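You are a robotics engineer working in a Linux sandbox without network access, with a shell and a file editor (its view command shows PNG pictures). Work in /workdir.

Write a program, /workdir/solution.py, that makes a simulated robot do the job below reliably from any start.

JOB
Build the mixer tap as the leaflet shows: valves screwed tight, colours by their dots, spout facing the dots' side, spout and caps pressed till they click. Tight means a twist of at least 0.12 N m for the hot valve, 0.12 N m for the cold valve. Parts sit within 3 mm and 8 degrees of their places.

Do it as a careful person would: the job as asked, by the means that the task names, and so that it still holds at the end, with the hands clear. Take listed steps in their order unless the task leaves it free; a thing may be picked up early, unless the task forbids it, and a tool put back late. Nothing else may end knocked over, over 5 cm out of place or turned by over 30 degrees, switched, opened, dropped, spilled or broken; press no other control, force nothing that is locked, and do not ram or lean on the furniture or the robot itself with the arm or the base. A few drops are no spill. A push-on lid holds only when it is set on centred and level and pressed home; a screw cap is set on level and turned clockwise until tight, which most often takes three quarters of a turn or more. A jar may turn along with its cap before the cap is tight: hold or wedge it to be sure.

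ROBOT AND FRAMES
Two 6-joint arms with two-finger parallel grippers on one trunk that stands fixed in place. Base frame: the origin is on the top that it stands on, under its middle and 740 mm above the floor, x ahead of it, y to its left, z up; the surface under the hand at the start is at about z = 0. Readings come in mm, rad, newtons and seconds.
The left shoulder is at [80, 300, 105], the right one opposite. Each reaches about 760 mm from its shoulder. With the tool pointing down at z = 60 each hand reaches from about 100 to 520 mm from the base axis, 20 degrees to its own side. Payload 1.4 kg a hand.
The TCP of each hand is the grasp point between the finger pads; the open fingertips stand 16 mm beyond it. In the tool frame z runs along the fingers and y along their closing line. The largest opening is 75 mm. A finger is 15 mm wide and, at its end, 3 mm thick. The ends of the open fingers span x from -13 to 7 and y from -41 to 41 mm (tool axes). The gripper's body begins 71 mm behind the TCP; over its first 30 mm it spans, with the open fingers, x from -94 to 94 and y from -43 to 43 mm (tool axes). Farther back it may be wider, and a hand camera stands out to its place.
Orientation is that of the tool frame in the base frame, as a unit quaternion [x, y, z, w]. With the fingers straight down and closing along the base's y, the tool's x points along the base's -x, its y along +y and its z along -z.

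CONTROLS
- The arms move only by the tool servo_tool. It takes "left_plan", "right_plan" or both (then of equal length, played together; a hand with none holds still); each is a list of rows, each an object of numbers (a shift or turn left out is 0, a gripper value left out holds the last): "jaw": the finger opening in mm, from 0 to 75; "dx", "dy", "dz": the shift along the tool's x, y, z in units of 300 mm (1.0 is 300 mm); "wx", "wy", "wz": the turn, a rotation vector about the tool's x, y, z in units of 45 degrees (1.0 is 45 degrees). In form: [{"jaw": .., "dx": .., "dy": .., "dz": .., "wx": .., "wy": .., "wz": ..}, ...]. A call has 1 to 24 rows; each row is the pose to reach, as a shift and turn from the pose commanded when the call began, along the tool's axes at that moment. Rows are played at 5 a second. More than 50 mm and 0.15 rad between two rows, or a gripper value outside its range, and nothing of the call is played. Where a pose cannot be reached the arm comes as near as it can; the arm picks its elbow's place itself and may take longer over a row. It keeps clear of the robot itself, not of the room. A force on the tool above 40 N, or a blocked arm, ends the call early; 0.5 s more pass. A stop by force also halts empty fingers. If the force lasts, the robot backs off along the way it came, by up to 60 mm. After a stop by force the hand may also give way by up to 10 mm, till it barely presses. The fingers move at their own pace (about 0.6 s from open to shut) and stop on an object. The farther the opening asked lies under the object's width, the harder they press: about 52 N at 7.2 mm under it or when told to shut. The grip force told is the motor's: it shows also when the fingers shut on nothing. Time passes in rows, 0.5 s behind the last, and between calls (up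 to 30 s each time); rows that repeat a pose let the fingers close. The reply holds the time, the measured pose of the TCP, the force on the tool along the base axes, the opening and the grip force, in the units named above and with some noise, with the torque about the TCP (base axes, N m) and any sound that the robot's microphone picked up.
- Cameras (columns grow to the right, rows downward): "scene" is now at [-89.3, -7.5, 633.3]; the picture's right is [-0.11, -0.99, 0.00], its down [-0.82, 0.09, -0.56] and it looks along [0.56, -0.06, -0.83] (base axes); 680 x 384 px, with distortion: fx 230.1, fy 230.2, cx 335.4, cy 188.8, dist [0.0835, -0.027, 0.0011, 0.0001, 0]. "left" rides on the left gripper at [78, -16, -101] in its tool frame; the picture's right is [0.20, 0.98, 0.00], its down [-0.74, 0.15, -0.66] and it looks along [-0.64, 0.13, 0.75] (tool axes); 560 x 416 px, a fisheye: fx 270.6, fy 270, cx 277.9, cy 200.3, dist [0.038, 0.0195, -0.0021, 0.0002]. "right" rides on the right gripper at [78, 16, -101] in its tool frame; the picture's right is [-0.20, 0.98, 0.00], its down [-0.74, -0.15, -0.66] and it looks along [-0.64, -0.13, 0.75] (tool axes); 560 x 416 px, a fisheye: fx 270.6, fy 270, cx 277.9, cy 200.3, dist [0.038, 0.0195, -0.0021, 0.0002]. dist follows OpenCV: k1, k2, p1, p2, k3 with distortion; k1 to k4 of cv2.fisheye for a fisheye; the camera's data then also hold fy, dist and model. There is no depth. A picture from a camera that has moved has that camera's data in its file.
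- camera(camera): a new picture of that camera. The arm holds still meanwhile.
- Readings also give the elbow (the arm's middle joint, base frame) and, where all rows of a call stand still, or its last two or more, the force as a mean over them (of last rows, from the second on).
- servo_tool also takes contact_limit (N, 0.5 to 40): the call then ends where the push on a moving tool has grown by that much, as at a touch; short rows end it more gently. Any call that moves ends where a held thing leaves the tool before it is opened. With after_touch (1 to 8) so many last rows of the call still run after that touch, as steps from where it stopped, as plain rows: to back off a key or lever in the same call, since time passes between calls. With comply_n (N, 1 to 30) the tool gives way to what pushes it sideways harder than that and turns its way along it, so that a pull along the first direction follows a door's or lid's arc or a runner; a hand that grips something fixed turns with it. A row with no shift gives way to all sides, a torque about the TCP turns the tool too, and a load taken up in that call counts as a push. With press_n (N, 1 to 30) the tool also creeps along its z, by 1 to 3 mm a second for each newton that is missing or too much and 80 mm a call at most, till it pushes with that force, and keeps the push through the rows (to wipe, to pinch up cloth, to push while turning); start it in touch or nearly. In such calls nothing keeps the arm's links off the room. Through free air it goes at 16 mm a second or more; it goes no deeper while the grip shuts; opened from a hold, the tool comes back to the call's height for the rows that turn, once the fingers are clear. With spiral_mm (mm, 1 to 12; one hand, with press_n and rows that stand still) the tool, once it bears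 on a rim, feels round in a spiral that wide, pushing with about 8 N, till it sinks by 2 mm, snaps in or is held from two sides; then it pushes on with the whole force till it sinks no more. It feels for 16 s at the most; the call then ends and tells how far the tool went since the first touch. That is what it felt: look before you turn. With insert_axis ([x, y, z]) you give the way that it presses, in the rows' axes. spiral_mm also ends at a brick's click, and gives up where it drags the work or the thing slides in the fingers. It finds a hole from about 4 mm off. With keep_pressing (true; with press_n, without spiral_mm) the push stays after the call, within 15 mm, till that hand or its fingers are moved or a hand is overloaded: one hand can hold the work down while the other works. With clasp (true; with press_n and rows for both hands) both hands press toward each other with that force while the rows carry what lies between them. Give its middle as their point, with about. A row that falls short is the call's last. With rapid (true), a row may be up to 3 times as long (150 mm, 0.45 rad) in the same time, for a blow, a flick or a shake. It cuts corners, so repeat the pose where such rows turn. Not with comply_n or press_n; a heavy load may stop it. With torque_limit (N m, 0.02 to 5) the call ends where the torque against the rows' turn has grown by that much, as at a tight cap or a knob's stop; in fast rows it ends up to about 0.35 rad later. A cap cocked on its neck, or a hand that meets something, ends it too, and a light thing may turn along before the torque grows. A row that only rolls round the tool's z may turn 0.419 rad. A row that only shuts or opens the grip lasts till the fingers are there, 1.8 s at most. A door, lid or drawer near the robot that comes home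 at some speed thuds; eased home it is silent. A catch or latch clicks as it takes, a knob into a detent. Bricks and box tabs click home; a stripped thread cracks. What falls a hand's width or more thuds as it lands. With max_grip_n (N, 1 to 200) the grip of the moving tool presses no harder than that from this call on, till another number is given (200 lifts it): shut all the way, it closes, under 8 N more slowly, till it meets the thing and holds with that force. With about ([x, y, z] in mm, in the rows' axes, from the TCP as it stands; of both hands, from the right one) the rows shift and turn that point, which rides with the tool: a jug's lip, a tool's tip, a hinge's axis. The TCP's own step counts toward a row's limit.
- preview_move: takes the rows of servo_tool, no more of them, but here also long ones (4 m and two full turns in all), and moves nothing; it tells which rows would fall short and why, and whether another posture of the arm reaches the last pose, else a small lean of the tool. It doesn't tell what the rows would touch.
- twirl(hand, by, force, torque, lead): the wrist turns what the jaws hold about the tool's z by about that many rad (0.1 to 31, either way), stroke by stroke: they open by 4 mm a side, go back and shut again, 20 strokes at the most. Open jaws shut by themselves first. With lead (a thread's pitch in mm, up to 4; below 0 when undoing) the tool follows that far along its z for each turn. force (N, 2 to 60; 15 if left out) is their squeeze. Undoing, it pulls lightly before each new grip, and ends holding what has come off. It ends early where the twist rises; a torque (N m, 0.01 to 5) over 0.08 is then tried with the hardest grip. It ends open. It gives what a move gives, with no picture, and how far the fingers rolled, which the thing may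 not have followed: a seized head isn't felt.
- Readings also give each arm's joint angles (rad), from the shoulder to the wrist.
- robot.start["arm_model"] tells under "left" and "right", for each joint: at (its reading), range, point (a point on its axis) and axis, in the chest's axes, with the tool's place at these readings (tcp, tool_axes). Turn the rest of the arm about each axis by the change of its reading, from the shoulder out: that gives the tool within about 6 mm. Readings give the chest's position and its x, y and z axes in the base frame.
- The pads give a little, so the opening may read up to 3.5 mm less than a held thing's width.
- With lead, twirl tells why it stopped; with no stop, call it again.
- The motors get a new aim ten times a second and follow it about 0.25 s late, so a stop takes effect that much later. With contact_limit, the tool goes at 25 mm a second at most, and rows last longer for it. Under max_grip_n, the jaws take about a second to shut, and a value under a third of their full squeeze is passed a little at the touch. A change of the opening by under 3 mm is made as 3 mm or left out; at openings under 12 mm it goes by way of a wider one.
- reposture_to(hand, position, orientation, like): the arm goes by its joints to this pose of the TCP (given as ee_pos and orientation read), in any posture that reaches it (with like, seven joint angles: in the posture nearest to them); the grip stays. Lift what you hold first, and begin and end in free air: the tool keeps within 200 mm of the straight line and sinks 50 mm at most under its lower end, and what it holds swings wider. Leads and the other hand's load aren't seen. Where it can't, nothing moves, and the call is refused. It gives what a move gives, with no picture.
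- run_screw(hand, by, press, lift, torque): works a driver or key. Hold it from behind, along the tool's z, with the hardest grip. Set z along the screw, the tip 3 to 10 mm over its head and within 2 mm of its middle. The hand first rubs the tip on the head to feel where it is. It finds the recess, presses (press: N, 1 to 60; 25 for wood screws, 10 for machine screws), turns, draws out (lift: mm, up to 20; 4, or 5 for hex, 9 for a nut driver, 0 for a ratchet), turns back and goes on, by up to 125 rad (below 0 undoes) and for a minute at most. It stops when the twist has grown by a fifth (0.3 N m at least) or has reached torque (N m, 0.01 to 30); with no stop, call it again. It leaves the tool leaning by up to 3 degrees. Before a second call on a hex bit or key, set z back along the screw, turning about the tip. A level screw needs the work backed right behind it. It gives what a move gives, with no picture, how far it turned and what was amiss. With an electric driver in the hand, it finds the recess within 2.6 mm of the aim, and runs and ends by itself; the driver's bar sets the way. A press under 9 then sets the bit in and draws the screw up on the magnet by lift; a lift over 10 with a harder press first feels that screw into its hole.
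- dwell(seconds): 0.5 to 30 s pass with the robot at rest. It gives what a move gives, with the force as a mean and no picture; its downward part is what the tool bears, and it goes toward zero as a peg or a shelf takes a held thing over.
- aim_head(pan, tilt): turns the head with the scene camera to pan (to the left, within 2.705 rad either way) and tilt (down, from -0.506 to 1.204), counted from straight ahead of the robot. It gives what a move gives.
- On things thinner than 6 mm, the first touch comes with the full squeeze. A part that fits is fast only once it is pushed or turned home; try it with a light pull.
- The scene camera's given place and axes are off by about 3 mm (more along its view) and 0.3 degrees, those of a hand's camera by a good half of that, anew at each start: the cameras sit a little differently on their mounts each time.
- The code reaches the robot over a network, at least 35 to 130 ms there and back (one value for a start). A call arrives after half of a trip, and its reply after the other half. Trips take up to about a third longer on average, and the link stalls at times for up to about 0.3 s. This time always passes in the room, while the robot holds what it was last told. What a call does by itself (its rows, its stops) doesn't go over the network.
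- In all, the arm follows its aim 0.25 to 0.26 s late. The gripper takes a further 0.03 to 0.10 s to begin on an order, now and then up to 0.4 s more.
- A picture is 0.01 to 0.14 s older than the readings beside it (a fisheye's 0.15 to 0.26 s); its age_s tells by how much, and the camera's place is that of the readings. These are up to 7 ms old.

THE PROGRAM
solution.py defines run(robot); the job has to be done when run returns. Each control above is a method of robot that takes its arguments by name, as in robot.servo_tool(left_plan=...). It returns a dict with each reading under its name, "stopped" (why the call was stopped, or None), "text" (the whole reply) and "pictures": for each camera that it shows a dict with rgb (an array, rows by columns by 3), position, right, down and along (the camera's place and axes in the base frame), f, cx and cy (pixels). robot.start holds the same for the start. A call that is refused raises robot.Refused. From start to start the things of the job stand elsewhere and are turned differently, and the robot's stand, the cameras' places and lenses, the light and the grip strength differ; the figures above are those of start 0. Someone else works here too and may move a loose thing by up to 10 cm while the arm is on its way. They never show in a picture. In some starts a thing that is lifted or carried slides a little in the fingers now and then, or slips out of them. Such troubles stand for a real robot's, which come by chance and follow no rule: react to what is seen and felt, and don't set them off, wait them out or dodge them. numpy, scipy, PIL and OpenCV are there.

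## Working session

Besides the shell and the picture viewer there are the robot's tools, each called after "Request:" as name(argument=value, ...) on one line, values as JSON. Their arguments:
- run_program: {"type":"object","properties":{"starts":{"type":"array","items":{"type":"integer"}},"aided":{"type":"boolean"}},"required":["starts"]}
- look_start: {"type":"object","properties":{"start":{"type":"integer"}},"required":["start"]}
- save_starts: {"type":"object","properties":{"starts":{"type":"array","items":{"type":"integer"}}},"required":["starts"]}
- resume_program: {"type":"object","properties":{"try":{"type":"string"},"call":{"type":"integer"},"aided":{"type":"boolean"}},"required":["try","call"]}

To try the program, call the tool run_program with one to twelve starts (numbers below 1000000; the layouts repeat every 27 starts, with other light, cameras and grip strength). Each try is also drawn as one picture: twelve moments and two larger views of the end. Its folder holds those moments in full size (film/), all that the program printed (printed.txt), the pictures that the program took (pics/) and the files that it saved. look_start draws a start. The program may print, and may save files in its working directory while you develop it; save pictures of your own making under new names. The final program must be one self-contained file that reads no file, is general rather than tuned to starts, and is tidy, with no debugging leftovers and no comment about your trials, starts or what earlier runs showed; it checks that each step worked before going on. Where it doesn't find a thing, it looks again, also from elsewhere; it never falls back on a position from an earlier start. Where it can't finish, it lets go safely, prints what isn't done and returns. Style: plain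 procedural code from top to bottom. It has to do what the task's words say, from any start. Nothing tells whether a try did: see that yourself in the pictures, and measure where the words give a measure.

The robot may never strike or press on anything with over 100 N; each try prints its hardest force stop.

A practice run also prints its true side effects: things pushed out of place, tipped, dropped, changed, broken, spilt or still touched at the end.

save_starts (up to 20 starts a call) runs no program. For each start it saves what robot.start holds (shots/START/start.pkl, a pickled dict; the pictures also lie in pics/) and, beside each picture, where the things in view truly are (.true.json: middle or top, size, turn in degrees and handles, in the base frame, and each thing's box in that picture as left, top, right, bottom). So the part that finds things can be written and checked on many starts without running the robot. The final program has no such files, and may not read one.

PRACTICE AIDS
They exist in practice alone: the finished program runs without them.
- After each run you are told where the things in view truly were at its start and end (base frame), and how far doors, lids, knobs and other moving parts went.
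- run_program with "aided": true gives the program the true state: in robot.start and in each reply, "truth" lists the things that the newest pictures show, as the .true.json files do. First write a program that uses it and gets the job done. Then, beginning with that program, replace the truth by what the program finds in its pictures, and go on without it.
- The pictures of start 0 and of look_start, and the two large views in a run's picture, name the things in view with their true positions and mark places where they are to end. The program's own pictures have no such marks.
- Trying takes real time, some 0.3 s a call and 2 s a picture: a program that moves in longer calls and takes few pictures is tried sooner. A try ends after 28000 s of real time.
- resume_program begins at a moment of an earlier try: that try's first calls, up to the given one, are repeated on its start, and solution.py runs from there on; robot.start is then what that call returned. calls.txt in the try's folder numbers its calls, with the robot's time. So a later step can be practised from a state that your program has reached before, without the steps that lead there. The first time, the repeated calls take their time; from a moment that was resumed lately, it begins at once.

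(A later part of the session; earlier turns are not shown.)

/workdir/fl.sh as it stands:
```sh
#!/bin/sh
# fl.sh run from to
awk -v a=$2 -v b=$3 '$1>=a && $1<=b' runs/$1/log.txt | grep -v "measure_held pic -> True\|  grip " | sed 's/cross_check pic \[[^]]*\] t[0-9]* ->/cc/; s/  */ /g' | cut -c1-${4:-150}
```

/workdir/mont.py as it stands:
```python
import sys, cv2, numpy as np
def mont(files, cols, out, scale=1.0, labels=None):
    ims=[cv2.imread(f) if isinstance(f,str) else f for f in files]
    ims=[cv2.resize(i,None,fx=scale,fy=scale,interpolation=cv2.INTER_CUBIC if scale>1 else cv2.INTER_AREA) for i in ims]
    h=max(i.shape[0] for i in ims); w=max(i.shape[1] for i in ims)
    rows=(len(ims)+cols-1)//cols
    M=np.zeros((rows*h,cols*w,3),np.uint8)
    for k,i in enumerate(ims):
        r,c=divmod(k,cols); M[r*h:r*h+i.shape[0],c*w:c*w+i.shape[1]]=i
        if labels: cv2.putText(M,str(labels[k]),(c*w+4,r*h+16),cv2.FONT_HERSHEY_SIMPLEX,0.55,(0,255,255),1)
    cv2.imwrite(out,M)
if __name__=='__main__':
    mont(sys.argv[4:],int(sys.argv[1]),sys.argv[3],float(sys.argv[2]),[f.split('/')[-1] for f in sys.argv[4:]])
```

Request:
run_program(starts=[132,139,140,141,142,143,144,145,146,147,148,149], aided=true)

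```text
start 132: the program ran to its end; ended at 1825 s after 887 calls; force stops 0; side effects: none; picture: runs/075_start132/film.png
truly, at the start (base frame, mm): valve cover middle [192.0, 381.0, 13.0], turned 164.0 degrees; cross handle middle [255.0, 542.0, 9.0], turned 3.0 degrees; valve cover middle [126.0, -73.0, 13.0], turned -8.0 degrees; cross handle middle [331.0, 141.0, 9.0], turned 31.0 degrees; hot valve middle [423.0, 371.0, 11.0], turned 29.0 degrees; index cap middle [-66.0, 85.0, 6.0], turned -144.0 degrees; cold valve middle [354.0, 463.0, 11.0], turned 0.0 degrees; index cap middle [444.0, 448.0, 6.0], turned -147.0 degrees; spout middle [189.0, 37.0, 88.0], turned -135.0 degrees; tap leaflet middle [446.0, 2.0, 133.0], turned -139.0 degrees
truly, at the end (base frame, mm): valve cover middle [201.0, 202.0, 75.0], turned -150.0 degrees; cross handle middle [307.0, 307.0, 97.0], turned -138.0 degrees; valve cover middle [308.0, 307.0, 75.0], turned 19.0 degrees; cross handle middle [201.0, 201.0, 97.0], turned 133.0 degrees; index cap middle [308.0, 308.0, 113.0], turned -14.0 degrees; index cap middle [202.0, 202.0, 113.0], turned 79.0 degrees; spout middle [224.0, 285.0, 123.0], turned -135.0 degrees
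The tap is built.

start 139: the program ran to its end; ended at 2213 s after 1046 calls; force stops 0; side effects: none; picture: runs/075_start139/film.png
truly, at the start (base frame, mm): valve cover middle [361.0, 182.0, 13.0], turned 154.0 degrees; cross handle middle [356.0, -150.0, 9.0], turned -159.0 degrees; valve cover middle [275.0, 101.0, 13.0], turned -24.0 degrees; cross handle middle [246.0, -141.0, 9.0], turned 80.0 degrees; hot valve middle [456.0, -136.0, 11.0], turned 100.0 degrees; index cap middle [57.0, 65.0, 6.0], turned 126.0 degrees; cold valve middle [613.0, -135.0, 11.0], turned 7.0 degrees; index cap middle [530.0, 2.0, 6.0], turned 30.0 degrees; spout middle [160.0, -107.0, 88.0], turned 180.0 degrees; tap leaflet middle [420.0, -340.0, 133.0], turned -174.0 degrees
truly, at the end (base frame, mm): valve cover middle [285.0, 0.0, 75.0], turned 81.0 degrees; cross handle middle [435.0, 0.0, 97.0], turned -180.0 degrees; valve cover middle [435.0, 1.0, 75.0], turned 4.0 degrees; cross handle middle [285.0, 0.0, 97.0], turned 92.0 degrees; index cap middle [435.0, 0.0, 113.0], turned -131.0 degrees; index cap middle [285.0, 0.0, 113.0], turned -13.0 degrees; spout middle [360.0, 43.0, 123.0], turned -180.0 degrees
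The tap is built.

start 140: the program ran to its end; ended at 1355 s after 720 calls; force stops 0; side effects: none; picture: runs/075_start140/film.png
truly, at the start (base frame, mm): valve cover middle [341.0, 299.0, 13.0], turned 10.0 degrees; cross handle middle [475.0, 79.0, 9.0], turned 20.0 degrees; valve cover middle [224.0, 160.0, 13.0], turned 119.0 degrees; cross handle middle [133.0, 69.0, 9.0], turned 62.0 degrees; hot valve middle [596.0, 191.0, 11.0], turned -158.0 degrees; index cap middle [115.0, -181.0, 6.0], turned -25.0 degrees; cold valve middle [683.0, 266.0, 11.0], turned 22.0 degrees; index cap middle [707.0, 403.0, 6.0], turned 100.0 degrees; spout middle [295.0, -69.0, 88.0], turned -135.0 degrees; tap leaflet middle [605.0, -81.0, 133.0], turned -127.0 degrees
truly, at the end (base frame, mm): valve cover middle [414.0, 201.0, 75.0], turned -48.0 degrees; cross handle middle [307.0, 95.0, 97.0], turned -44.0 degrees; valve cover middle [308.0, 96.0, 75.0], turned 119.0 degrees; cross handle middle [413.0, 202.0, 97.0], turned 45.0 degrees; index cap middle [414.0, 202.0, 113.0], turned 2.0 degrees; index cap middle [308.0, 95.0, 113.0], turned 25.0 degrees; spout middle [331.0, 179.0, 123.0], turned -135.0 degrees
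The tap is built.

start 141: the program ran to its end; ended at 1741 s after 1052 calls; force stops 0; side effects: none; picture: runs/075_start141/film.png
truly, at the start (base frame, mm): valve cover middle [462.0, 328.0, 13.0], turned 50.0 degrees; cross handle middle [324.0, 293.0, 9.0], turned -82.0 degrees; valve cover middle [177.0, -111.0, 13.0], turned -169.0 degrees; cross handle middle [226.0, 253.0, 9.0], turned 128.0 degrees; hot valve middle [550.0, 157.0, 11.0], turned -77.0 degrees; index cap middle [182.0, 71.0, 6.0], turned 111.0 degrees; cold valve middle [726.0, 131.0, 11.0], turned -134.0 degrees; index cap middle [447.0, 420.0, 6.0], turned -136.0 degrees; spout middle [295.0, -69.0, 88.0], turned -135.0 degrees; tap leaflet middle [567.0, -113.0, 133.0], turned -135.0 degrees
truly, at the end (base frame, mm): valve cover middle [308.0, 96.0, 75.0], turned -72.0 degrees; cross handle middle [414.0, 202.0, 97.0], turned -48.0 degrees; valve cover middle [414.0, 201.0, 75.0], turned 124.0 degrees; cross handle middle [307.0, 95.0, 97.0], turned 43.0 degrees; index cap middle [414.0, 202.0, 113.0], turned -146.0 degrees; index cap middle [308.0, 95.0, 113.0], turned 148.0 degrees; spout middle [330.0, 179.0, 123.0], turned -135.0 degrees
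The tap is built.

start 142: the program ran to its end; ended at 1432 s after 687 calls; force stops 0; side effects: none; picture: runs/075_start142/film.png
truly, at the start (base frame, mm): valve cover middle [546.0, 352.0, 13.0], turned 39.0 degrees; cross handle middle [340.0, 347.0, 9.0], turned 10.0 degrees; valve cover middle [164.0, 55.0, 13.0], turned -168.0 degrees; cross handle middle [163.0, -133.0, 9.0], turned -10.0 degrees; hot valve middle [492.0, 102.0, 11.0], turned -169.0 degrees; index cap middle [15.0, -106.0, 6.0], turned 7.0 degrees; cold valve middle [478.0, 380.0, 11.0], turned -156.0 degrees; index cap middle [465.0, 462.0, 6.0], turned -87.0 degrees; spout middle [260.0, -104.0, 88.0], turned -135.0 degrees; tap leaflet middle [591.0, -66.0, 133.0], turned -135.0 degrees
truly, at the end (base frame, mm): 
The tap is built.

start 143: the program ran to its end; ended at 1578 s after 773 calls; force stops 0; side effects: none; picture: runs/075_start143/film.png
truly, at the start (base frame, mm): valve cover middle [191.0, -62.0, 13.0], turned 42.0 degrees; cross handle middle [114.0, -18.0, 9.0], turned -150.0 degrees; valve cover middle [745.0, -275.0, 13.0], turned 113.0 degrees; cross handle middle [336.0, -363.0, 9.0], turned -33.0 degrees; hot valve middle [354.0, -89.0, 11.0], turned 66.0 degrees; index cap middle [534.0, -511.0, 6.0], turned 28.0 degrees; cold valve middle [297.0, -28.0, 42.0], turned 100.0 degrees; index cap middle [139.0, -81.0, 6.0], turned 37.0 degrees; spout middle [599.0, -306.0, 88.0], turned -45.0 degrees; tap leaflet middle [593.0, -11.0, 133.0], turned -45.0 degrees
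truly, at the end (base frame, mm): valve cover middle [329.0, -187.0, 75.0], turned -47.0 degrees; cross handle middle [329.0, -187.0, 97.0], turned 48.0 degrees; valve cover middle [435.0, -293.0, 75.0], turned 171.0 degrees; cross handle middle [435.0, -293.0, 97.0], turned -43.0 degrees; index cap middle [329.0, -187.0, 113.0], turned 57.0 degrees; index cap middle [435.0, -293.0, 113.0], turned -130.0 degrees; spout middle [352.0, -271.0, 123.0], turned -45.0 degrees
The tap is built.

start 144: the program ran to its end; ended at 1848 s after 941 calls; force stops 0; side effects: none; picture: runs/075_start144/film.png
truly, at the start (base frame, mm): valve cover middle [353.0, 36.0, 13.0], turned 120.0 degrees; cross handle middle [447.0, 155.0, 9.0], turned 111.0 degrees; valve cover middle [101.0, -59.0, 13.0], turned 171.0 degrees; cross handle middle [-66.0, -81.0, 9.0], turned 57.0 degrees; hot valve middle [502.0, 233.0, 42.0], turned -135.0 degrees; index cap middle [79.0, 2.0, 6.0], turned 50.0 degrees; cold valve middle [630.0, 248.0, 11.0], turned 102.0 degrees; index cap middle [457.0, 413.0, 6.0], turned -154.0 degrees; spout middle [224.0, -69.0, 88.0], turned -135.0 degrees; tap leaflet middle [571.0, -44.0, 133.0], turned -139.0 degrees
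truly, at the end (base frame, mm): valve cover middle [343.0, 201.0, 75.0], turned -163.0 degrees; cross handle middle [237.0, 95.0, 97.0], turned 43.0 degrees; valve cover middle [237.0, 96.0, 75.0], turned -137.0 degrees; cross handle middle [343.0, 202.0, 97.0], turned 47.0 degrees; index cap middle [343.0, 202.0, 113.0], turned -27.0 degrees; index cap middle [237.0, 95.0, 113.0], turned 162.0 degrees; spout middle [260.0, 179.0, 123.0], turned -136.0 degrees
The tap is built.

start 145: the program ran to its end; ended at 1861 s after 865 calls; force stops 0; side effects: none; picture: runs/075_start145/film.png
truly, at the start (base frame, mm): valve cover middle [271.0, -46.0, 13.0], turned 115.0 degrees; cross handle middle [306.0, 478.0, 9.0], turned 170.0 degrees; valve cover middle [84.0, 156.0, 13.0], turned 10.0 degrees; cross handle middle [149.0, -245.0, 9.0], turned -10.0 degrees; hot valve middle [547.0, 181.0, 11.0], turned 0.0 degrees; index cap middle [70.0, 82.0, 6.0], turned -102.0 degrees; cold valve middle [600.0, 258.0, 11.0], turned -146.0 degrees; index cap middle [410.0, 305.0, 6.0], turned -18.0 degrees; spout middle [189.0, -104.0, 88.0], turned -135.0 degrees; tap leaflet middle [507.0, -113.0, 133.0], turned -136.0 degrees
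truly, at the end (base frame, mm): valve cover middle [307.0, 167.0, 75.0], turned -95.0 degrees; cross handle middle [308.0, 166.0, 97.0], turned 134.0 degrees; valve cover middle [202.0, 60.0, 75.0], turned -94.0 degrees; cross handle middle [202.0, 60.0, 97.0], turned 136.0 degrees; index cap middle [308.0, 166.0, 113.0], turned 51.0 degrees; index cap middle [202.0, 60.0, 113.0], turned -64.0 degrees; spout middle [224.0, 144.0, 123.0], turned -135.0 degrees
The tap is built.

start 146: the program ran to its end; ended at 1138 s after 623 calls; force stops 0; side effects: none; picture: runs/075_start146/film.png
truly, at the start (base frame, mm): cross handle middle [430.0, 116.0, 9.0], turned -147.0 degrees; valve cover middle [72.0, 74.0, 13.0], turned 128.0 degrees; cross handle middle [241.0, 278.0, 9.0], turned -71.0 degrees; hot valve middle [474.0, 202.0, 11.0], turned -123.0 degrees; index cap middle [135.0, 19.0, 6.0], turned 19.0 degrees; cold valve middle [442.0, 314.0, 11.0], turned 67.0 degrees; index cap middle [473.0, 489.0, 6.0], turned 103.0 degrees; spout middle [260.0, -33.0, 88.0], turned -135.0 degrees; tap leaflet middle [596.0, 46.0, 133.0], turned -139.0 degrees
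truly, at the end (base frame, mm): valve cover middle [273.0, 131.0, 75.0], turned 150.0 degrees; cross handle middle [379.0, 237.0, 97.0], turned -137.0 degrees; valve cover middle [379.0, 237.0, 75.0], turned -143.0 degrees; cross handle middle [273.0, 131.0, 97.0], turned -42.0 degrees; index cap middle [378.0, 237.0, 113.0], turned 109.0 degrees; index cap middle [272.0, 131.0, 113.0], turned -32.0 degrees; spout middle [296.0, 215.0, 123.0], turned -136.0 degrees
The tap is built.

start 147: the program ran to its end; ended at 1449 s after 764 calls; force stops 0; side effects: none; picture: runs/075_start147/film.png
truly, at the start (base frame, mm): valve cover middle [289.0, -366.0, 13.0], turned 125.0 degrees; cross handle middle [249.0, -294.0, 9.0], turned 70.0 degrees; valve cover middle [675.0, -396.0, 13.0], turned -9.0 degrees; cross handle middle [585.0, -509.0, 9.0], turned -111.0 degrees; hot valve middle [323.0, -76.0, 11.0], turned -158.0 degrees; index cap middle [551.0, -689.0, 6.0], turned 60.0 degrees; cold valve middle [402.0, -39.0, 11.0], turned -78.0 degrees; index cap middle [232.0, 134.0, 6.0], turned -170.0 degrees; spout middle [599.0, -306.0, 88.0], turned -45.0 degrees; tap leaflet middle [548.0, 49.0, 133.0], turned -39.0 degrees
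truly, at the end (base frame, mm): valve cover middle [329.0, -187.0, 75.0], turned 39.0 degrees; cross handle middle [329.0, -188.0, 97.0], turned 45.0 degrees; valve cover middle [435.0, -293.0, 75.0], turned 22.0 degrees; cross handle middle [435.0, -294.0, 97.0], turned -46.0 degrees; index cap middle [329.0, -187.0, 113.0], turned 164.0 degrees; index cap middle [435.0, -293.0, 113.0], turned 174.0 degrees; spout middle [352.0, -271.0, 123.0], turned -45.0 degrees
The tap is built.

start 148: the program ran to its end; ended at 1349 s after 711 calls; force stops 0; side effects: none; picture: runs/075_start148/film.png
truly, at the start (base frame, mm): valve cover middle [691.0, 413.0, 13.0], turned -28.0 degrees; cross handle middle [724.0, 238.0, 9.0], turned 35.0 degrees; valve cover middle [222.0, 173.0, 13.0], turned 108.0 degrees; cross handle middle [171.0, 1.0, 9.0], turned 117.0 degrees; hot valve middle [427.0, 291.0, 11.0], turned -158.0 degrees; index cap middle [93.0, -140.0, 6.0], turned -1.0 degrees; cold valve middle [521.0, 347.0, 11.0], turned -52.0 degrees; index cap middle [604.0, 419.0, 6.0], turned -99.0 degrees; spout middle [260.0, -104.0, 88.0], turned -135.0 degrees; tap leaflet middle [569.0, -19.0, 133.0], turned -143.0 degrees
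truly, at the end (base frame, mm): valve cover middle [273.0, 60.0, 75.0], turned -12.0 degrees; cross handle middle [272.0, 60.0, 97.0], turned 43.0 degrees; valve cover middle [379.0, 166.0, 75.0], turned -103.0 degrees; cross handle middle [379.0, 166.0, 97.0], turned 135.0 degrees; index cap middle [378.0, 166.0, 113.0], turned 30.0 degrees; index cap middle [272.0, 60.0, 113.0], turned -128.0 degrees; spout middle [295.0, 144.0, 123.0], turned -136.0 degrees
The tap is built.

start 149: the program ran to its end; ended at 1450 s after 755 calls; force stops 0; side effects: none; picture: runs/075_start149/film.png
truly, at the start (base frame, mm): valve cover middle [639.0, 179.0, 13.0], turned 112.0 degrees; cross handle middle [679.0, 336.0, 9.0], turned -77.0 degrees; valve cover middle [179.0, 173.0, 13.0], turned 27.0 degrees; cross handle middle [140.0, -167.0, 9.0], turned -155.0 degrees; hot valve middle [448.0, 125.0, 15.0], turned -59.0 degrees; index cap middle [106.0, -107.0, 6.0], turned -93.0 degrees; cold valve middle [601.0, 127.0, 11.0], turned 146.0 degrees; index cap middle [429.0, 335.0, 6.0], turned -99.0 degrees; spout middle [260.0, -104.0, 88.0], turned -135.0 degrees; tap leaflet middle [589.0, -110.0, 133.0], turned -134.0 degrees
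truly, at the end (base frame, mm): valve cover middle [272.0, 61.0, 75.0], turned 113.0 degrees; cross handle middle [272.0, 60.0, 97.0], turned -135.0 degrees; valve cover middle [378.0, 166.0, 75.0], turned -3.0 degrees; cross handle middle [378.0, 166.0, 97.0], turned 44.0 degrees; index cap middle [272.0, 60.0, 113.0], turned -113.0 degrees; spout middle [295.0, 144.0, 123.0], turned -135.0 degrees
The tap is built.
```

```bash
cd /workdir; python3 summ.py 075 | cut -c1-900; cat runs/075_start142/printed.txt | tail -5
```

```text
075_start132 o18 calls 887 cpu 265 | 110:va-ho L~ h? o L z0.65 | 210:va-co L~ STOP@222(the held thing left th) put_down!222 o L~ o L z-0.1 | 332:co-ho L z-0.5 | 384:co-co L z-0.6 | 433:ha-ho L STOP@445(the held thing left th) feed!445 zNone o zNone o zNone look_on_seat!451 o3 is_upturned!457 o3 L z-0.4/0 | 507:ha-co L~ o L~ refit!534 pick_up!534 o L~ refit!540 p4 p4 p4 o4 L~ p4 p4 p4 o4 is_upturned!611 L w z-0.1/2 | 653:ca-ho L w snap F23 z-0.9 | 710:sq-ha o z-0.1/-1 o z0.13/3 | 716:ca-co L w snap F15 z-0.8 | 764:sq-ha o z-0.0/-1 o z0.27/-3 | 768:sp-No R w w z1.39/-0 true0 t0 z-0.0/-0 z-0.1/0 z-0.0/0 z-0.2/-0 z-0.1/-0 snap F15 z-1.1/-1 | 832:sq-ha o z-0.1/4 o z-0.2/6 take_again@839 o z0.04/-0 o z-0.2/-0 | 857:sq-ha o z-0.0/-9 o z0.14/-9 take_again@861 o z-0.1/-1 o z0.01/-7
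075_start139 o22 calls 1046 cpu 288 | 148:va-ho R~ STOP@163(the held thing left th) put_down!163 o R~ o L w c? z-0.2 | 302:va-co R~ pick_up!304 R drag@304 p4 p4 p4 o R~ o L w miss@382 feed!386 o L w miss@439 feed!443 o L STOP@475(the held thing left th) feed!475 zNone o zNone o zNone look_on_seat!483 L~ o L w pspiral z0.01 | 587:co-ho R z-2.4 | 636:co-co L z-0.6 | 688:ha-ho R STOP@701(the held thing left th) pick_up!702 o3 is_upturned!708 o3 is_upturned!714 R w z-0.0/1 | 759:ha-co L refit!764 pick_up!764 o3 is_upturned!774 o3 is_upturned!780 R w z-0.3/-1 | 824:ca-ho L w snap F21 z-2.1 | 887:sq-ha o z0.10/-32 o z-0.0/-33 take_again@893 o z-0.0/1 o z-0.1/1 | 911:ca-co R w snap F10 z-1.1 | 961:sq-ha o z0.06/1 o z0.24/1 | 968:sp-No R w w z1.12/-1 z1.17/0 true0 t1 z-0.4/-0 z-0.4/-0 snap F15 z-1.2/-3 | 1030:sq-ha o z-0.0/1 o z0.09/1 | 1038:sq-ha o z0.08/3 o z0.13/3
075_start140 o12 calls 720 cpu 173 | 94:va-ho L~ pick_up!105 o L z0.36 | 181:va-co L~ o L z-0.2 | 287:co-ho L z-0.1 | 336:co-co L z-0.3 | 380:ha-ho L w z-0.3/-3 | 428:ha-co L miss@456 z-1.5/2 | 479:ca-ho L refit!482 pick_up!482 o L w snap F20 z-1.2 | 547:sq-ha o z0.06/0 o z0.13/1 | 552:ca-co L w snap F14 z-1.7 | 601:sq-ha o z-0.1/-3 o z-0.0/0 | 605:sp-No R refit!610 w w z1.18/1 true0 t0 z0.37/1 z0.57/-0 z0.73/-0 z-0.4/-0 z-3.5/0 z-2.4/0 z-2.3/0 z-2.6/0 snap F23 z-3.1/-1 | 686:sq-ha o z-0.0/7 o z0.15/3 take_again@693 o z0.14/1 o z-0.1/3 | 712:sq-ha o z-0.0/1 o z0.12/1
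075_start141 o3 calls 1052 cpu 207 | 69:va-ho L~ o L w miss@130 z-0.0 | 201:va-co L drag@201 p4 p4 p4 p4 p4 p4 o L~ h? h? o L z0.42 | 331:co-ho L held@344 z-0.7 | 388:co-co L z-0.9 | 438:ha-ho L refit!440 pick_up!440 L w z-0.4/-1 | 488:ha-co L refit!490 w z-0.6/-2 | 532:ca-ho L w c? miss@569 h? c? h? c? w c? h? c? miss@589 h? c? w c? w c? h? c? miss@609 w c? w c? feed!625 c? feed!631 c? c? miss@650 c? c? c? miss@670 c? c? miss@689 c? c? c? miss@711 c? c? c? miss@735 c? c? c? miss@761 c? c? c? miss@783 c? c? c? miss@803 c? c? miss@823 feed!827 o L w w snap F19 z-1.0 | 895:sq-ha o z-0.2/-3 o z0.42/-3 | 900:ca-co L w snap F0 z-1.2 | 933:sq-ha o z-0.0/0 o z0.19/2 | 939:sp-No R w w z1.68/-0 true0 t0 z-0.0/-0 z0.05/-0 z0.01/-0 z0.06/-0 z-0.1/-1 z-0.3/-1 z-0.5/-0 z-0.3/-0 snap F21 z-1.6/-0 | 1019:sq-ha o z0.14/-12 o z-0.1/-14 take_again@1026 o z-0.0/-2 o z0.22/-0 | 1045:sq-ha o z-0.0/-3 o z0.02
075_start142 o10 calls 687 cpu 194 | 96:va-ho L z-0.3 | 175:va-co L z0.35 | 256:co-ho L z-0.4 | 303:co-co L STOP@314(the held thing left th) pick_up!315 o L STOP@331(the held thing left th) feed!331 zNone o zNone o z-7.9 look_on_seat!338 z-7.1 | 339:ha-ho L refit!341 pick_up!341 L w z-0.6/1 | 386:ha-co o L w z-0.6/-1 | 434:ca-ho L w w snap F24 z-1.2 | 500:sq-ha o z0.19/-4 o z0.11/-3 | 505:ca-co L w c? w snap F0 z-0.8 | 541:sq-ha o z0.15/1 o z0.00/2 | 546:sp-No R w w z1.86/1 trueface_fr z-0.0/1 z-0.1/1 z-0.3/0 z-0.2/-1 z-0.0/-0 snap F16 z-1.2/-1 | 608:sq-ha o z-0.0/6 o z-0.0/4 take_again@615 o z0.01/-3 o z-0.2/-6 take_again@639 o z-0.0/3 o z-0.3/5 take_again@657 o z0.02/-1 o z-0.1/-0 | 680:sq-ha o z0.20/-3 o z0.16/-3
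075_start143 o31 x o calls 773 cpu 196 | 144:va-ho R~ o2 R z0.17 | 246:va-co R w z-0.1 | 336:co-ho R z-1.0 | 384:co-co NOPLAN | 384:sp-No-Tr R w w o z0.19/-1 R drag@428 p4 p4 p4 o R drag@447 p4 p4 p4 p4 p4 p4 p4 o R z-0.7 | 517:ha-ho R w z-0.8/-0 | 564:ha-co R w z-0.3/1 | 605:ca-ho R w c? snap F20 z-2.4 | 654:sq-ha o z0.14/-2 o z-0.1/-5 | 658:ca-co R h? w w h? snap F15 zNone o z-0.3 | 709:sq-ha o z0.38/2 o z0.13/1 | 713:sp-No o z0.74/-1 z-5.9/1 press_again@717 take_again@717 w z0.28/-3 z0.33/-1 true-2 t2 z-0.7/-1 z-0.3/-1 z0.18/-1 z-0.3/-1 snap F14 press_again!758 z-2.1/-0 | 759:sq-ha o z0.14/2 o z0.10/3 | 766:sq-ha o z0.15/3 o z0.02/3
075_start144 o15 calls 941 cpu 228 | 110:va-ho L w z0.06 | 199:va-co L~ STOP@213(the held thing left th) put_down!213 o2 L~ o L miss@278 z0.18 | 346:co-ho L z-0.6 | 400:co-co R refit!405 pick_up!405 o L z-0.6 | 463:ha-ho L STOP@474(the held thing left th) pick_up!475 o3 is_upturned!484 R o R o R o R w z-0.4/0 | 627:ha-co o4 is_upturned!638 L w z-0.5/0 | 684:ca-ho L snap F14 z-0.0 | 727:sq-ha o z-0.0/-6 o z0.01/-3 take_again@732 o z0.08/2 o z0.10/2 | 752:ca-co L w snap F17 z-1.1 | 798:sq-ha o z0.27/-2 o z-0.1/-6 | 804:sp-No R w miss@843 miss@860 miss@877 w z1.10/1 true0 t1 z1.96/1 z1.17/1 z0.85/0 z-0.5/0 z0.31/-0 z0.05/-0 snap F22 z-1.4/-0 | 927:sq-ha o z-0.1/2 o z-0.0/1 | 934:sq-ha o z-0.0/-1 o z-0.1/-3
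075_start145 o15 calls 865 cpu 244 | 104:va-ho L~ o L w z-0.0 | 214:va-co L~ o L w miss@272 z0.02 | 339:co-ho L z-0.9 | 387:co-co R z-1.1 | 438:ha-ho L w z-0.5/-1 | 485:ha-co L drag@485 L drag@488 p4 p4 p4 o3 L drag@515 R drag@520 L drag@525 R drag@530 L drag@535 R drag@540 L drag@545 R drag@550 L drag@555 L drag@560 p4 p4 p4 o2 R drag@581 p4 p4 o L pick_up!599 R drag@599 L pick_up!609 L held@622 pick_up!626 L drag@626 refit!628 R drag@628 R z-0.4/-3 | 675:ca-ho L w snap F0 z-2.5 | 715:sq-ha o z-0.0/-0 o z-0.0/-0 | 721:ca-co L w snap F19 z-1.0 | 767:sq-ha o z0.01/-0 o z0.26/-1 | 772:sp-No R w miss@811 w z1.38/0 true0 t0 z0.22/0 z0.16/0 z0.33/0 z0.13/-0 snap F16 z-2.1/-1 | 850:sq-ha o z-0.3/-1 o z-0.1/-1 | 857:sq-ha o z-0.1/3 o z0.31/1
075_start146 o8 calls 623 cpu 140 | 76:va-ho L h? z-0.1 | 157:va-co L w z0.03 | 241:co-ho L z-0.5 | 288:co-co L z-0.6 | 340:ha-ho L z-1.0/0 | 380:ha-co L w z-0.6/2 | 429:ca-ho L w snap F14 z-2.7 | 478:sq-ha o z0.02/-2 o z-0.0/-2 | 483:ca-co L w c? w c? c? snap F23 z-0.5 | 538:sq-ha o z0.15/2 o z0.16/3 | 543:sp-No R w w z0.86/1 true0 t1 z-0.0/1 z-0.0/1 z-0.0/0 z-0.0/1 z-0.0/0 snap F17 z-2.4/-1 | 609:sq-ha o z0.08/4 o z0.14/2 | 616:sq-ha o z0.50/-2 o z-0.0/-1
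075_start147 o15 calls 764 cpu 183 | 97:va-ho L~ h? h? o L w miss@161 miss@178 z-0.5 | 252:va-co R w z-0.2 | 348:co-ho R z-1.0 | 395:co-co R z-0.9 | 438:ha-ho R w z-0.3/0 | 484:ha-co R w z-0.3/2 | 532:ca-ho R w snap F15 z-0.9 | 586:sq-ha o z0.03/-8 o z-0.0/-7 take_again@592 o z0.12/-1 o z0.13/-0 | 609:ca-co R w c? snap F17 z-0.9 | 659:sq-ha o z-0.1/-1 o z-0.0/-4 | 665:sp-No R w w w w z1.14/-3 w z-2.7/9 w z0.22/2 z0.91/0 true0 t1 z-0.1/-1 z-0.0/-5 z0.84/-1 z0.47/2 z1.07/0 z1.29/-1 snap F24 z-2.5/-1 | 752:sq-ha o z-0.0/-1 o z0.09/-0 | 757:sq-ha o z0.00/-3 o z-0.0/-1
075_start148 o4 calls 711 cpu 157 | 70:va-ho L z0.25 | 149:va-co L~ o L w z0.18 | 258:co-ho L z-0.5 | 304:co-co L z-0.9 | 354:ha-ho L w z-0.1/4 | 400:ha-co L drag@400 p4 p4 p4 o L drag@418 p4 p4 p4 p4 p4 p4 o L refit!442 pick_up!442 o L w z-0.7/0 | 492:ca-ho L w snap F16 z-2.5 | 542:sq-ha o z0.14/1 o z-0.1/-1 | 547:ca-co L w c? snap F17 z-2.8 | 593:sq-ha o z-0.1/0 o z0.12/-0 | 597:sp-No R w w z2.18/0 true0 t1 z-0.4/0 z-0.4/0 z-0.3/0 z-0.4/0 z-0.2/-0 z-0.2/-0 z-0.2/-0 z-0.4/-0 snap F25 z-1.2/-1 | 673:sq-ha o z0.05/0 o z0.26/0 | 680:sq-ha o z-0.0/9 o z0.01/9 take_again@686 o z0.20/0 o z-0.0/-2
075_start149 o8 calls 755 cpu 248 | 86:va-ho L z0.11 | 168:va-co L z0.54 | 244:co-ho L z-0.9 | 291:co-co L z-0.4 | 336:ha-ho L back_out!337 pick_up!337 L back_out!337 back_out!350 feed!350 back_out!352 w z-0.4/-2 | 392:ha-co L w miss@427 feed!431 miss@457 miss@479 feed!483 miss@500 z0.88/1 | 532:ca-ho L w snap F9 z-3.5 | 576:sq-ha o z-0.1/-0 o z0.05/1 | 582:ca-co L w snap F15 z-0.9 | 633:sq-ha o z0.00/2 o z0.13/-1 | 639:sp-No R w w z0.71/1 true0 t0 z-0.1/1 z-0.2/1 z-0.0/1 z0.05/0 z-0.1/-0 z-0.1/-0 z-0.0/-0 z-0.5/-0 snap F25 z-1.3/-1 | 716:sq-ha o z0.02/-1 o z0.23/-0 | 723:sq-ha o z-0.0/8 o z0.21/5 take_again@728 o z-0.0/2 o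 z0.29/0
The tap is built.
```

View /workdir/runs/075_start142/film.png

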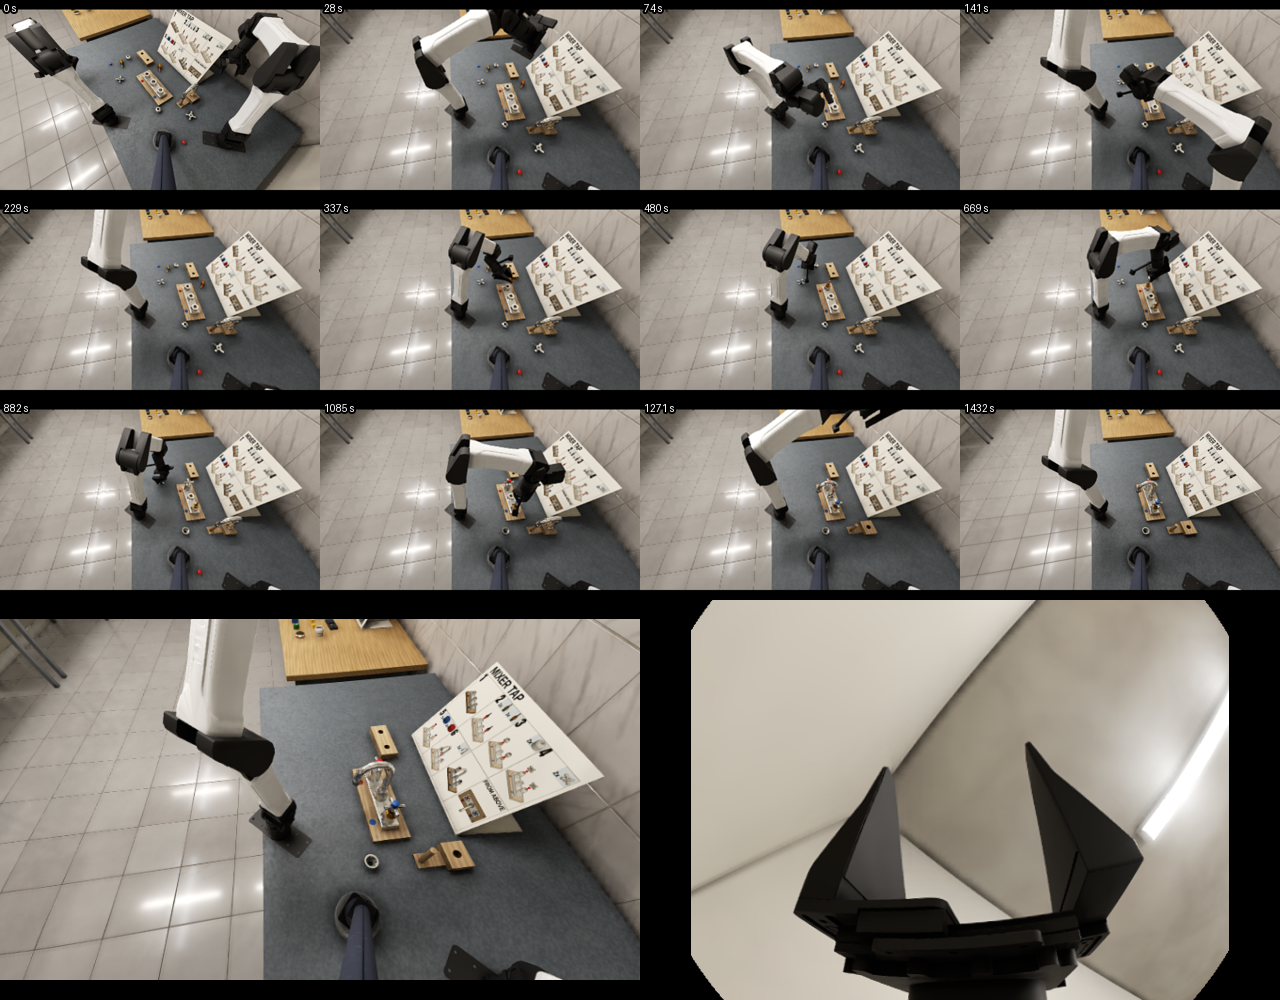

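```bash
cd /workdir; ./fl.sh 075_start142 303 342 200; ls runs/075_start142/pics | awk -F_ '$1>=328 && $1<=340' | grep png; cat viz.py | head -60
```

```text
 303 off_seat pic cover [381. 166.4 62. ] t0 -> [-0.41, -0.000, 5.0] 
 303 mount -> True 
 303 parts [' spout [ 291.3 -135. 7. ] t0', ' cover [164.7 55.5 -0.6] t1', ' handle [343.4 349. -0.1] t0', ' handle [ 162.6 -132.6 -0.5] t0', 'hot cap [ 15.7 -102.8 0.2] t0', 'cold cap [469.7 466.3 -0
 303 mount cover cold
 303 plan_for [ cover [164.7 55.5 -0.6] t1] cold -> [ cover [164.7 55.5 -0.6] t1, plan left w37 j55 s-0.7 tool [167.3 60.1 18.6] lean 20] 
 303 pick_up cover [164.7 55.5 -0.6] t1 plan left w37 j55 s-0.7 tool [167.3 60.1 18.6] lean 20
 306 refit pic cover [164.7 55.5 -0.6] t1 -> True 
 312 lower left [167.8 56.7 19.7] t160 6 [0.2 0.3 0.9] 8 -> True at [167.4 57.2 20.2] F [ 0.6 0.7 -0.9] w 54.8
 314 STOP stopped in row 6 (left hand): the held thing left the tool; the commanded pose is now the measured one 
 314 at stop [('at [169.3 59. 43.6] F [0.8 2.4 3.5] w 6.4', [0.03, 0.06, -0.04])]
 315 pick_up -> False 
 318 look_at [154.5 54.2 0. ] 240 330 -> pic 
 318 plan_for [ cover [166.7 52.3 -0.3] t1] cold -> [ cover [166.7 52.3 -0.3] t1, plan left w37 j55 s-0.7 tool [169.3 56.9 19. ] lean 20] 
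 318 pick_up cover [166.7 52.3 -0.3] t1 plan left w37 j55 s-0.7 tool [169.3 56.9 19. ] lean 20
 321 refit pic cover [166.7 52.3 -0.3] t1 -> True 
 326 lower left [169.2 54.4 20.1] t160 6 [0.2 0.3 0.9] 8 -> True at [169.7 53.9 19.5] F [-0.4 1.9 0.2] w 56.4
 330 measure_held -> True shift [-0.3 0.1 -0.2] turn [ 0.2 -0.5 -0.1]
 330 pick_up -> True 
 330 put_in_place left cold False
 330 feed left [75. 0. 62.] t0
 331 STOP stopped in row 6 (left hand): the held thing left the tool; the commanded pose is now the measured one 
 331 at stop [('at [186.8 49.3 74.2] F [ 0.5 -0.7 -1.2] w 5.6', [-0.01, -0.06, 0.05])]
 331 feed -> False 
 332 look_on_seat cover cold
 333 off_seat pic cover [275.1 60.2 62. ] t0 -> None 
 336 look_at [275.1 60.2 75. ] 150 220 cover [275.1 60.2 62. ] t0 -> pic 
 336 off_seat pic cover [275.1 60.2 62. ] t0 -> None 
 338 look_at [275.1 60.2 75. ] 200 280 cover [275.1 60.2 62. ] t0 -> pic 
 338 off_seat pic cover [275.1 60.2 62. ] t0 -> [-7.95, 0.002, 5.0] 
 338 look_on_seat -> None 
 338 put_in_place -> None 
 339 off_seat pic cover [275.1 60.2 62. ] t0 -> [-7.17, 0.002, 5.0] 
 339 mount -> True 
 339 parts [' spout [ 291.3 -135.6 7. ] t0', ' handle [343.4 349. -0.1] t0', ' handle [ 162.6 -132.6 -0.5] t0', 'hot cap [ 15.7 -102.8 0.2] t0', 'cold cap [469.7 466.3 -0.2] t0', ' cover [137.4 35.2 2
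 339 mount handle hot
 339 plan_for [ handle [343.4 349. -0.1] t0, handle [ 162.6 -132.6 -0.5] t0] hot -> [ handle [343.4 349. -0.1] t0, plan left w57 j75 s-0.2 tool [338.3 348.3 19.1] lean 19] 
 339 pick_up handle [343.4 349. -0.1] t0 plan left w57 j75 s-0.2 tool [338.3 348.3 19.1] lean 19
 341 refit pic handle [343.4 349. -0.1] t0 -> False 
 341 pick_up -> False 
 341 plan_for [ handle [ 162.6 -132.6 -0.5] t0] hot -> [ handle [ 162.6 -132.6 -0.5] t0, plan left w57 j75 s-0.2 tool [ 163.5 -127.4 18.8] lean 20] 
 341 pick_up handle [ 162.6 -132.6 -0.5] t0 plan left w57 j75 s-0.2 tool [ 163.5 -127.4 18.8] lean 20
from off import *
from mont import mont
def shots(run):
    out=[]
    with open(f'/workdir/runs/{run}/shots.pkl','rb') as f:
        while True:
            try: s=pickle.load(f)
            except EOFError: return out
            if isinstance(s,list): return s
            out.append(s)
def at(S,call): return min(S,key=lambda s:abs(s['call']-call))
def restore(s):
    NOW.clear(); NOW.update(s['now'])
    for h in SIDE: ARM[h].update(s['arm'][h])
    WORLD.update(s['world'])
    d=dict(s['data'])
    if 'rgb' not in d: d['rgb']=cv2.imdecode(d['jpg'],1)
    return develop(s['camera'],d)
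def all_truth(S):
    return list({(t['name'],tuple(t['centre'])):t for s in S for t in s['now'].get('truth',[])}.values())
def crop(pic,centre,half=40,scale=5,marks=(),gain=1.0):
    u,v=project(pic,centre); k=scale
    M=np.array([[k,0,-k*(u-half)],[0,k,-k*(v-half)]],float)
    im=cv2.warpAffine(np.clip(pic['rgb'][...,::-1]*gain,0,255).astype(np.uint8),M,(int(2*half*k),int(2*half*k)),flags=cv2.INTER_CUBIC)
    for uv,col in marks:
        for p in uv: cv2.circle(im,(int(round((M[0,0]*p[0]+M[0,2])*4)),int(round((M[1,1]*p[1]+M[1,2])*4))),4,col,-1,cv2.LINE_AA,2)
    return im
```

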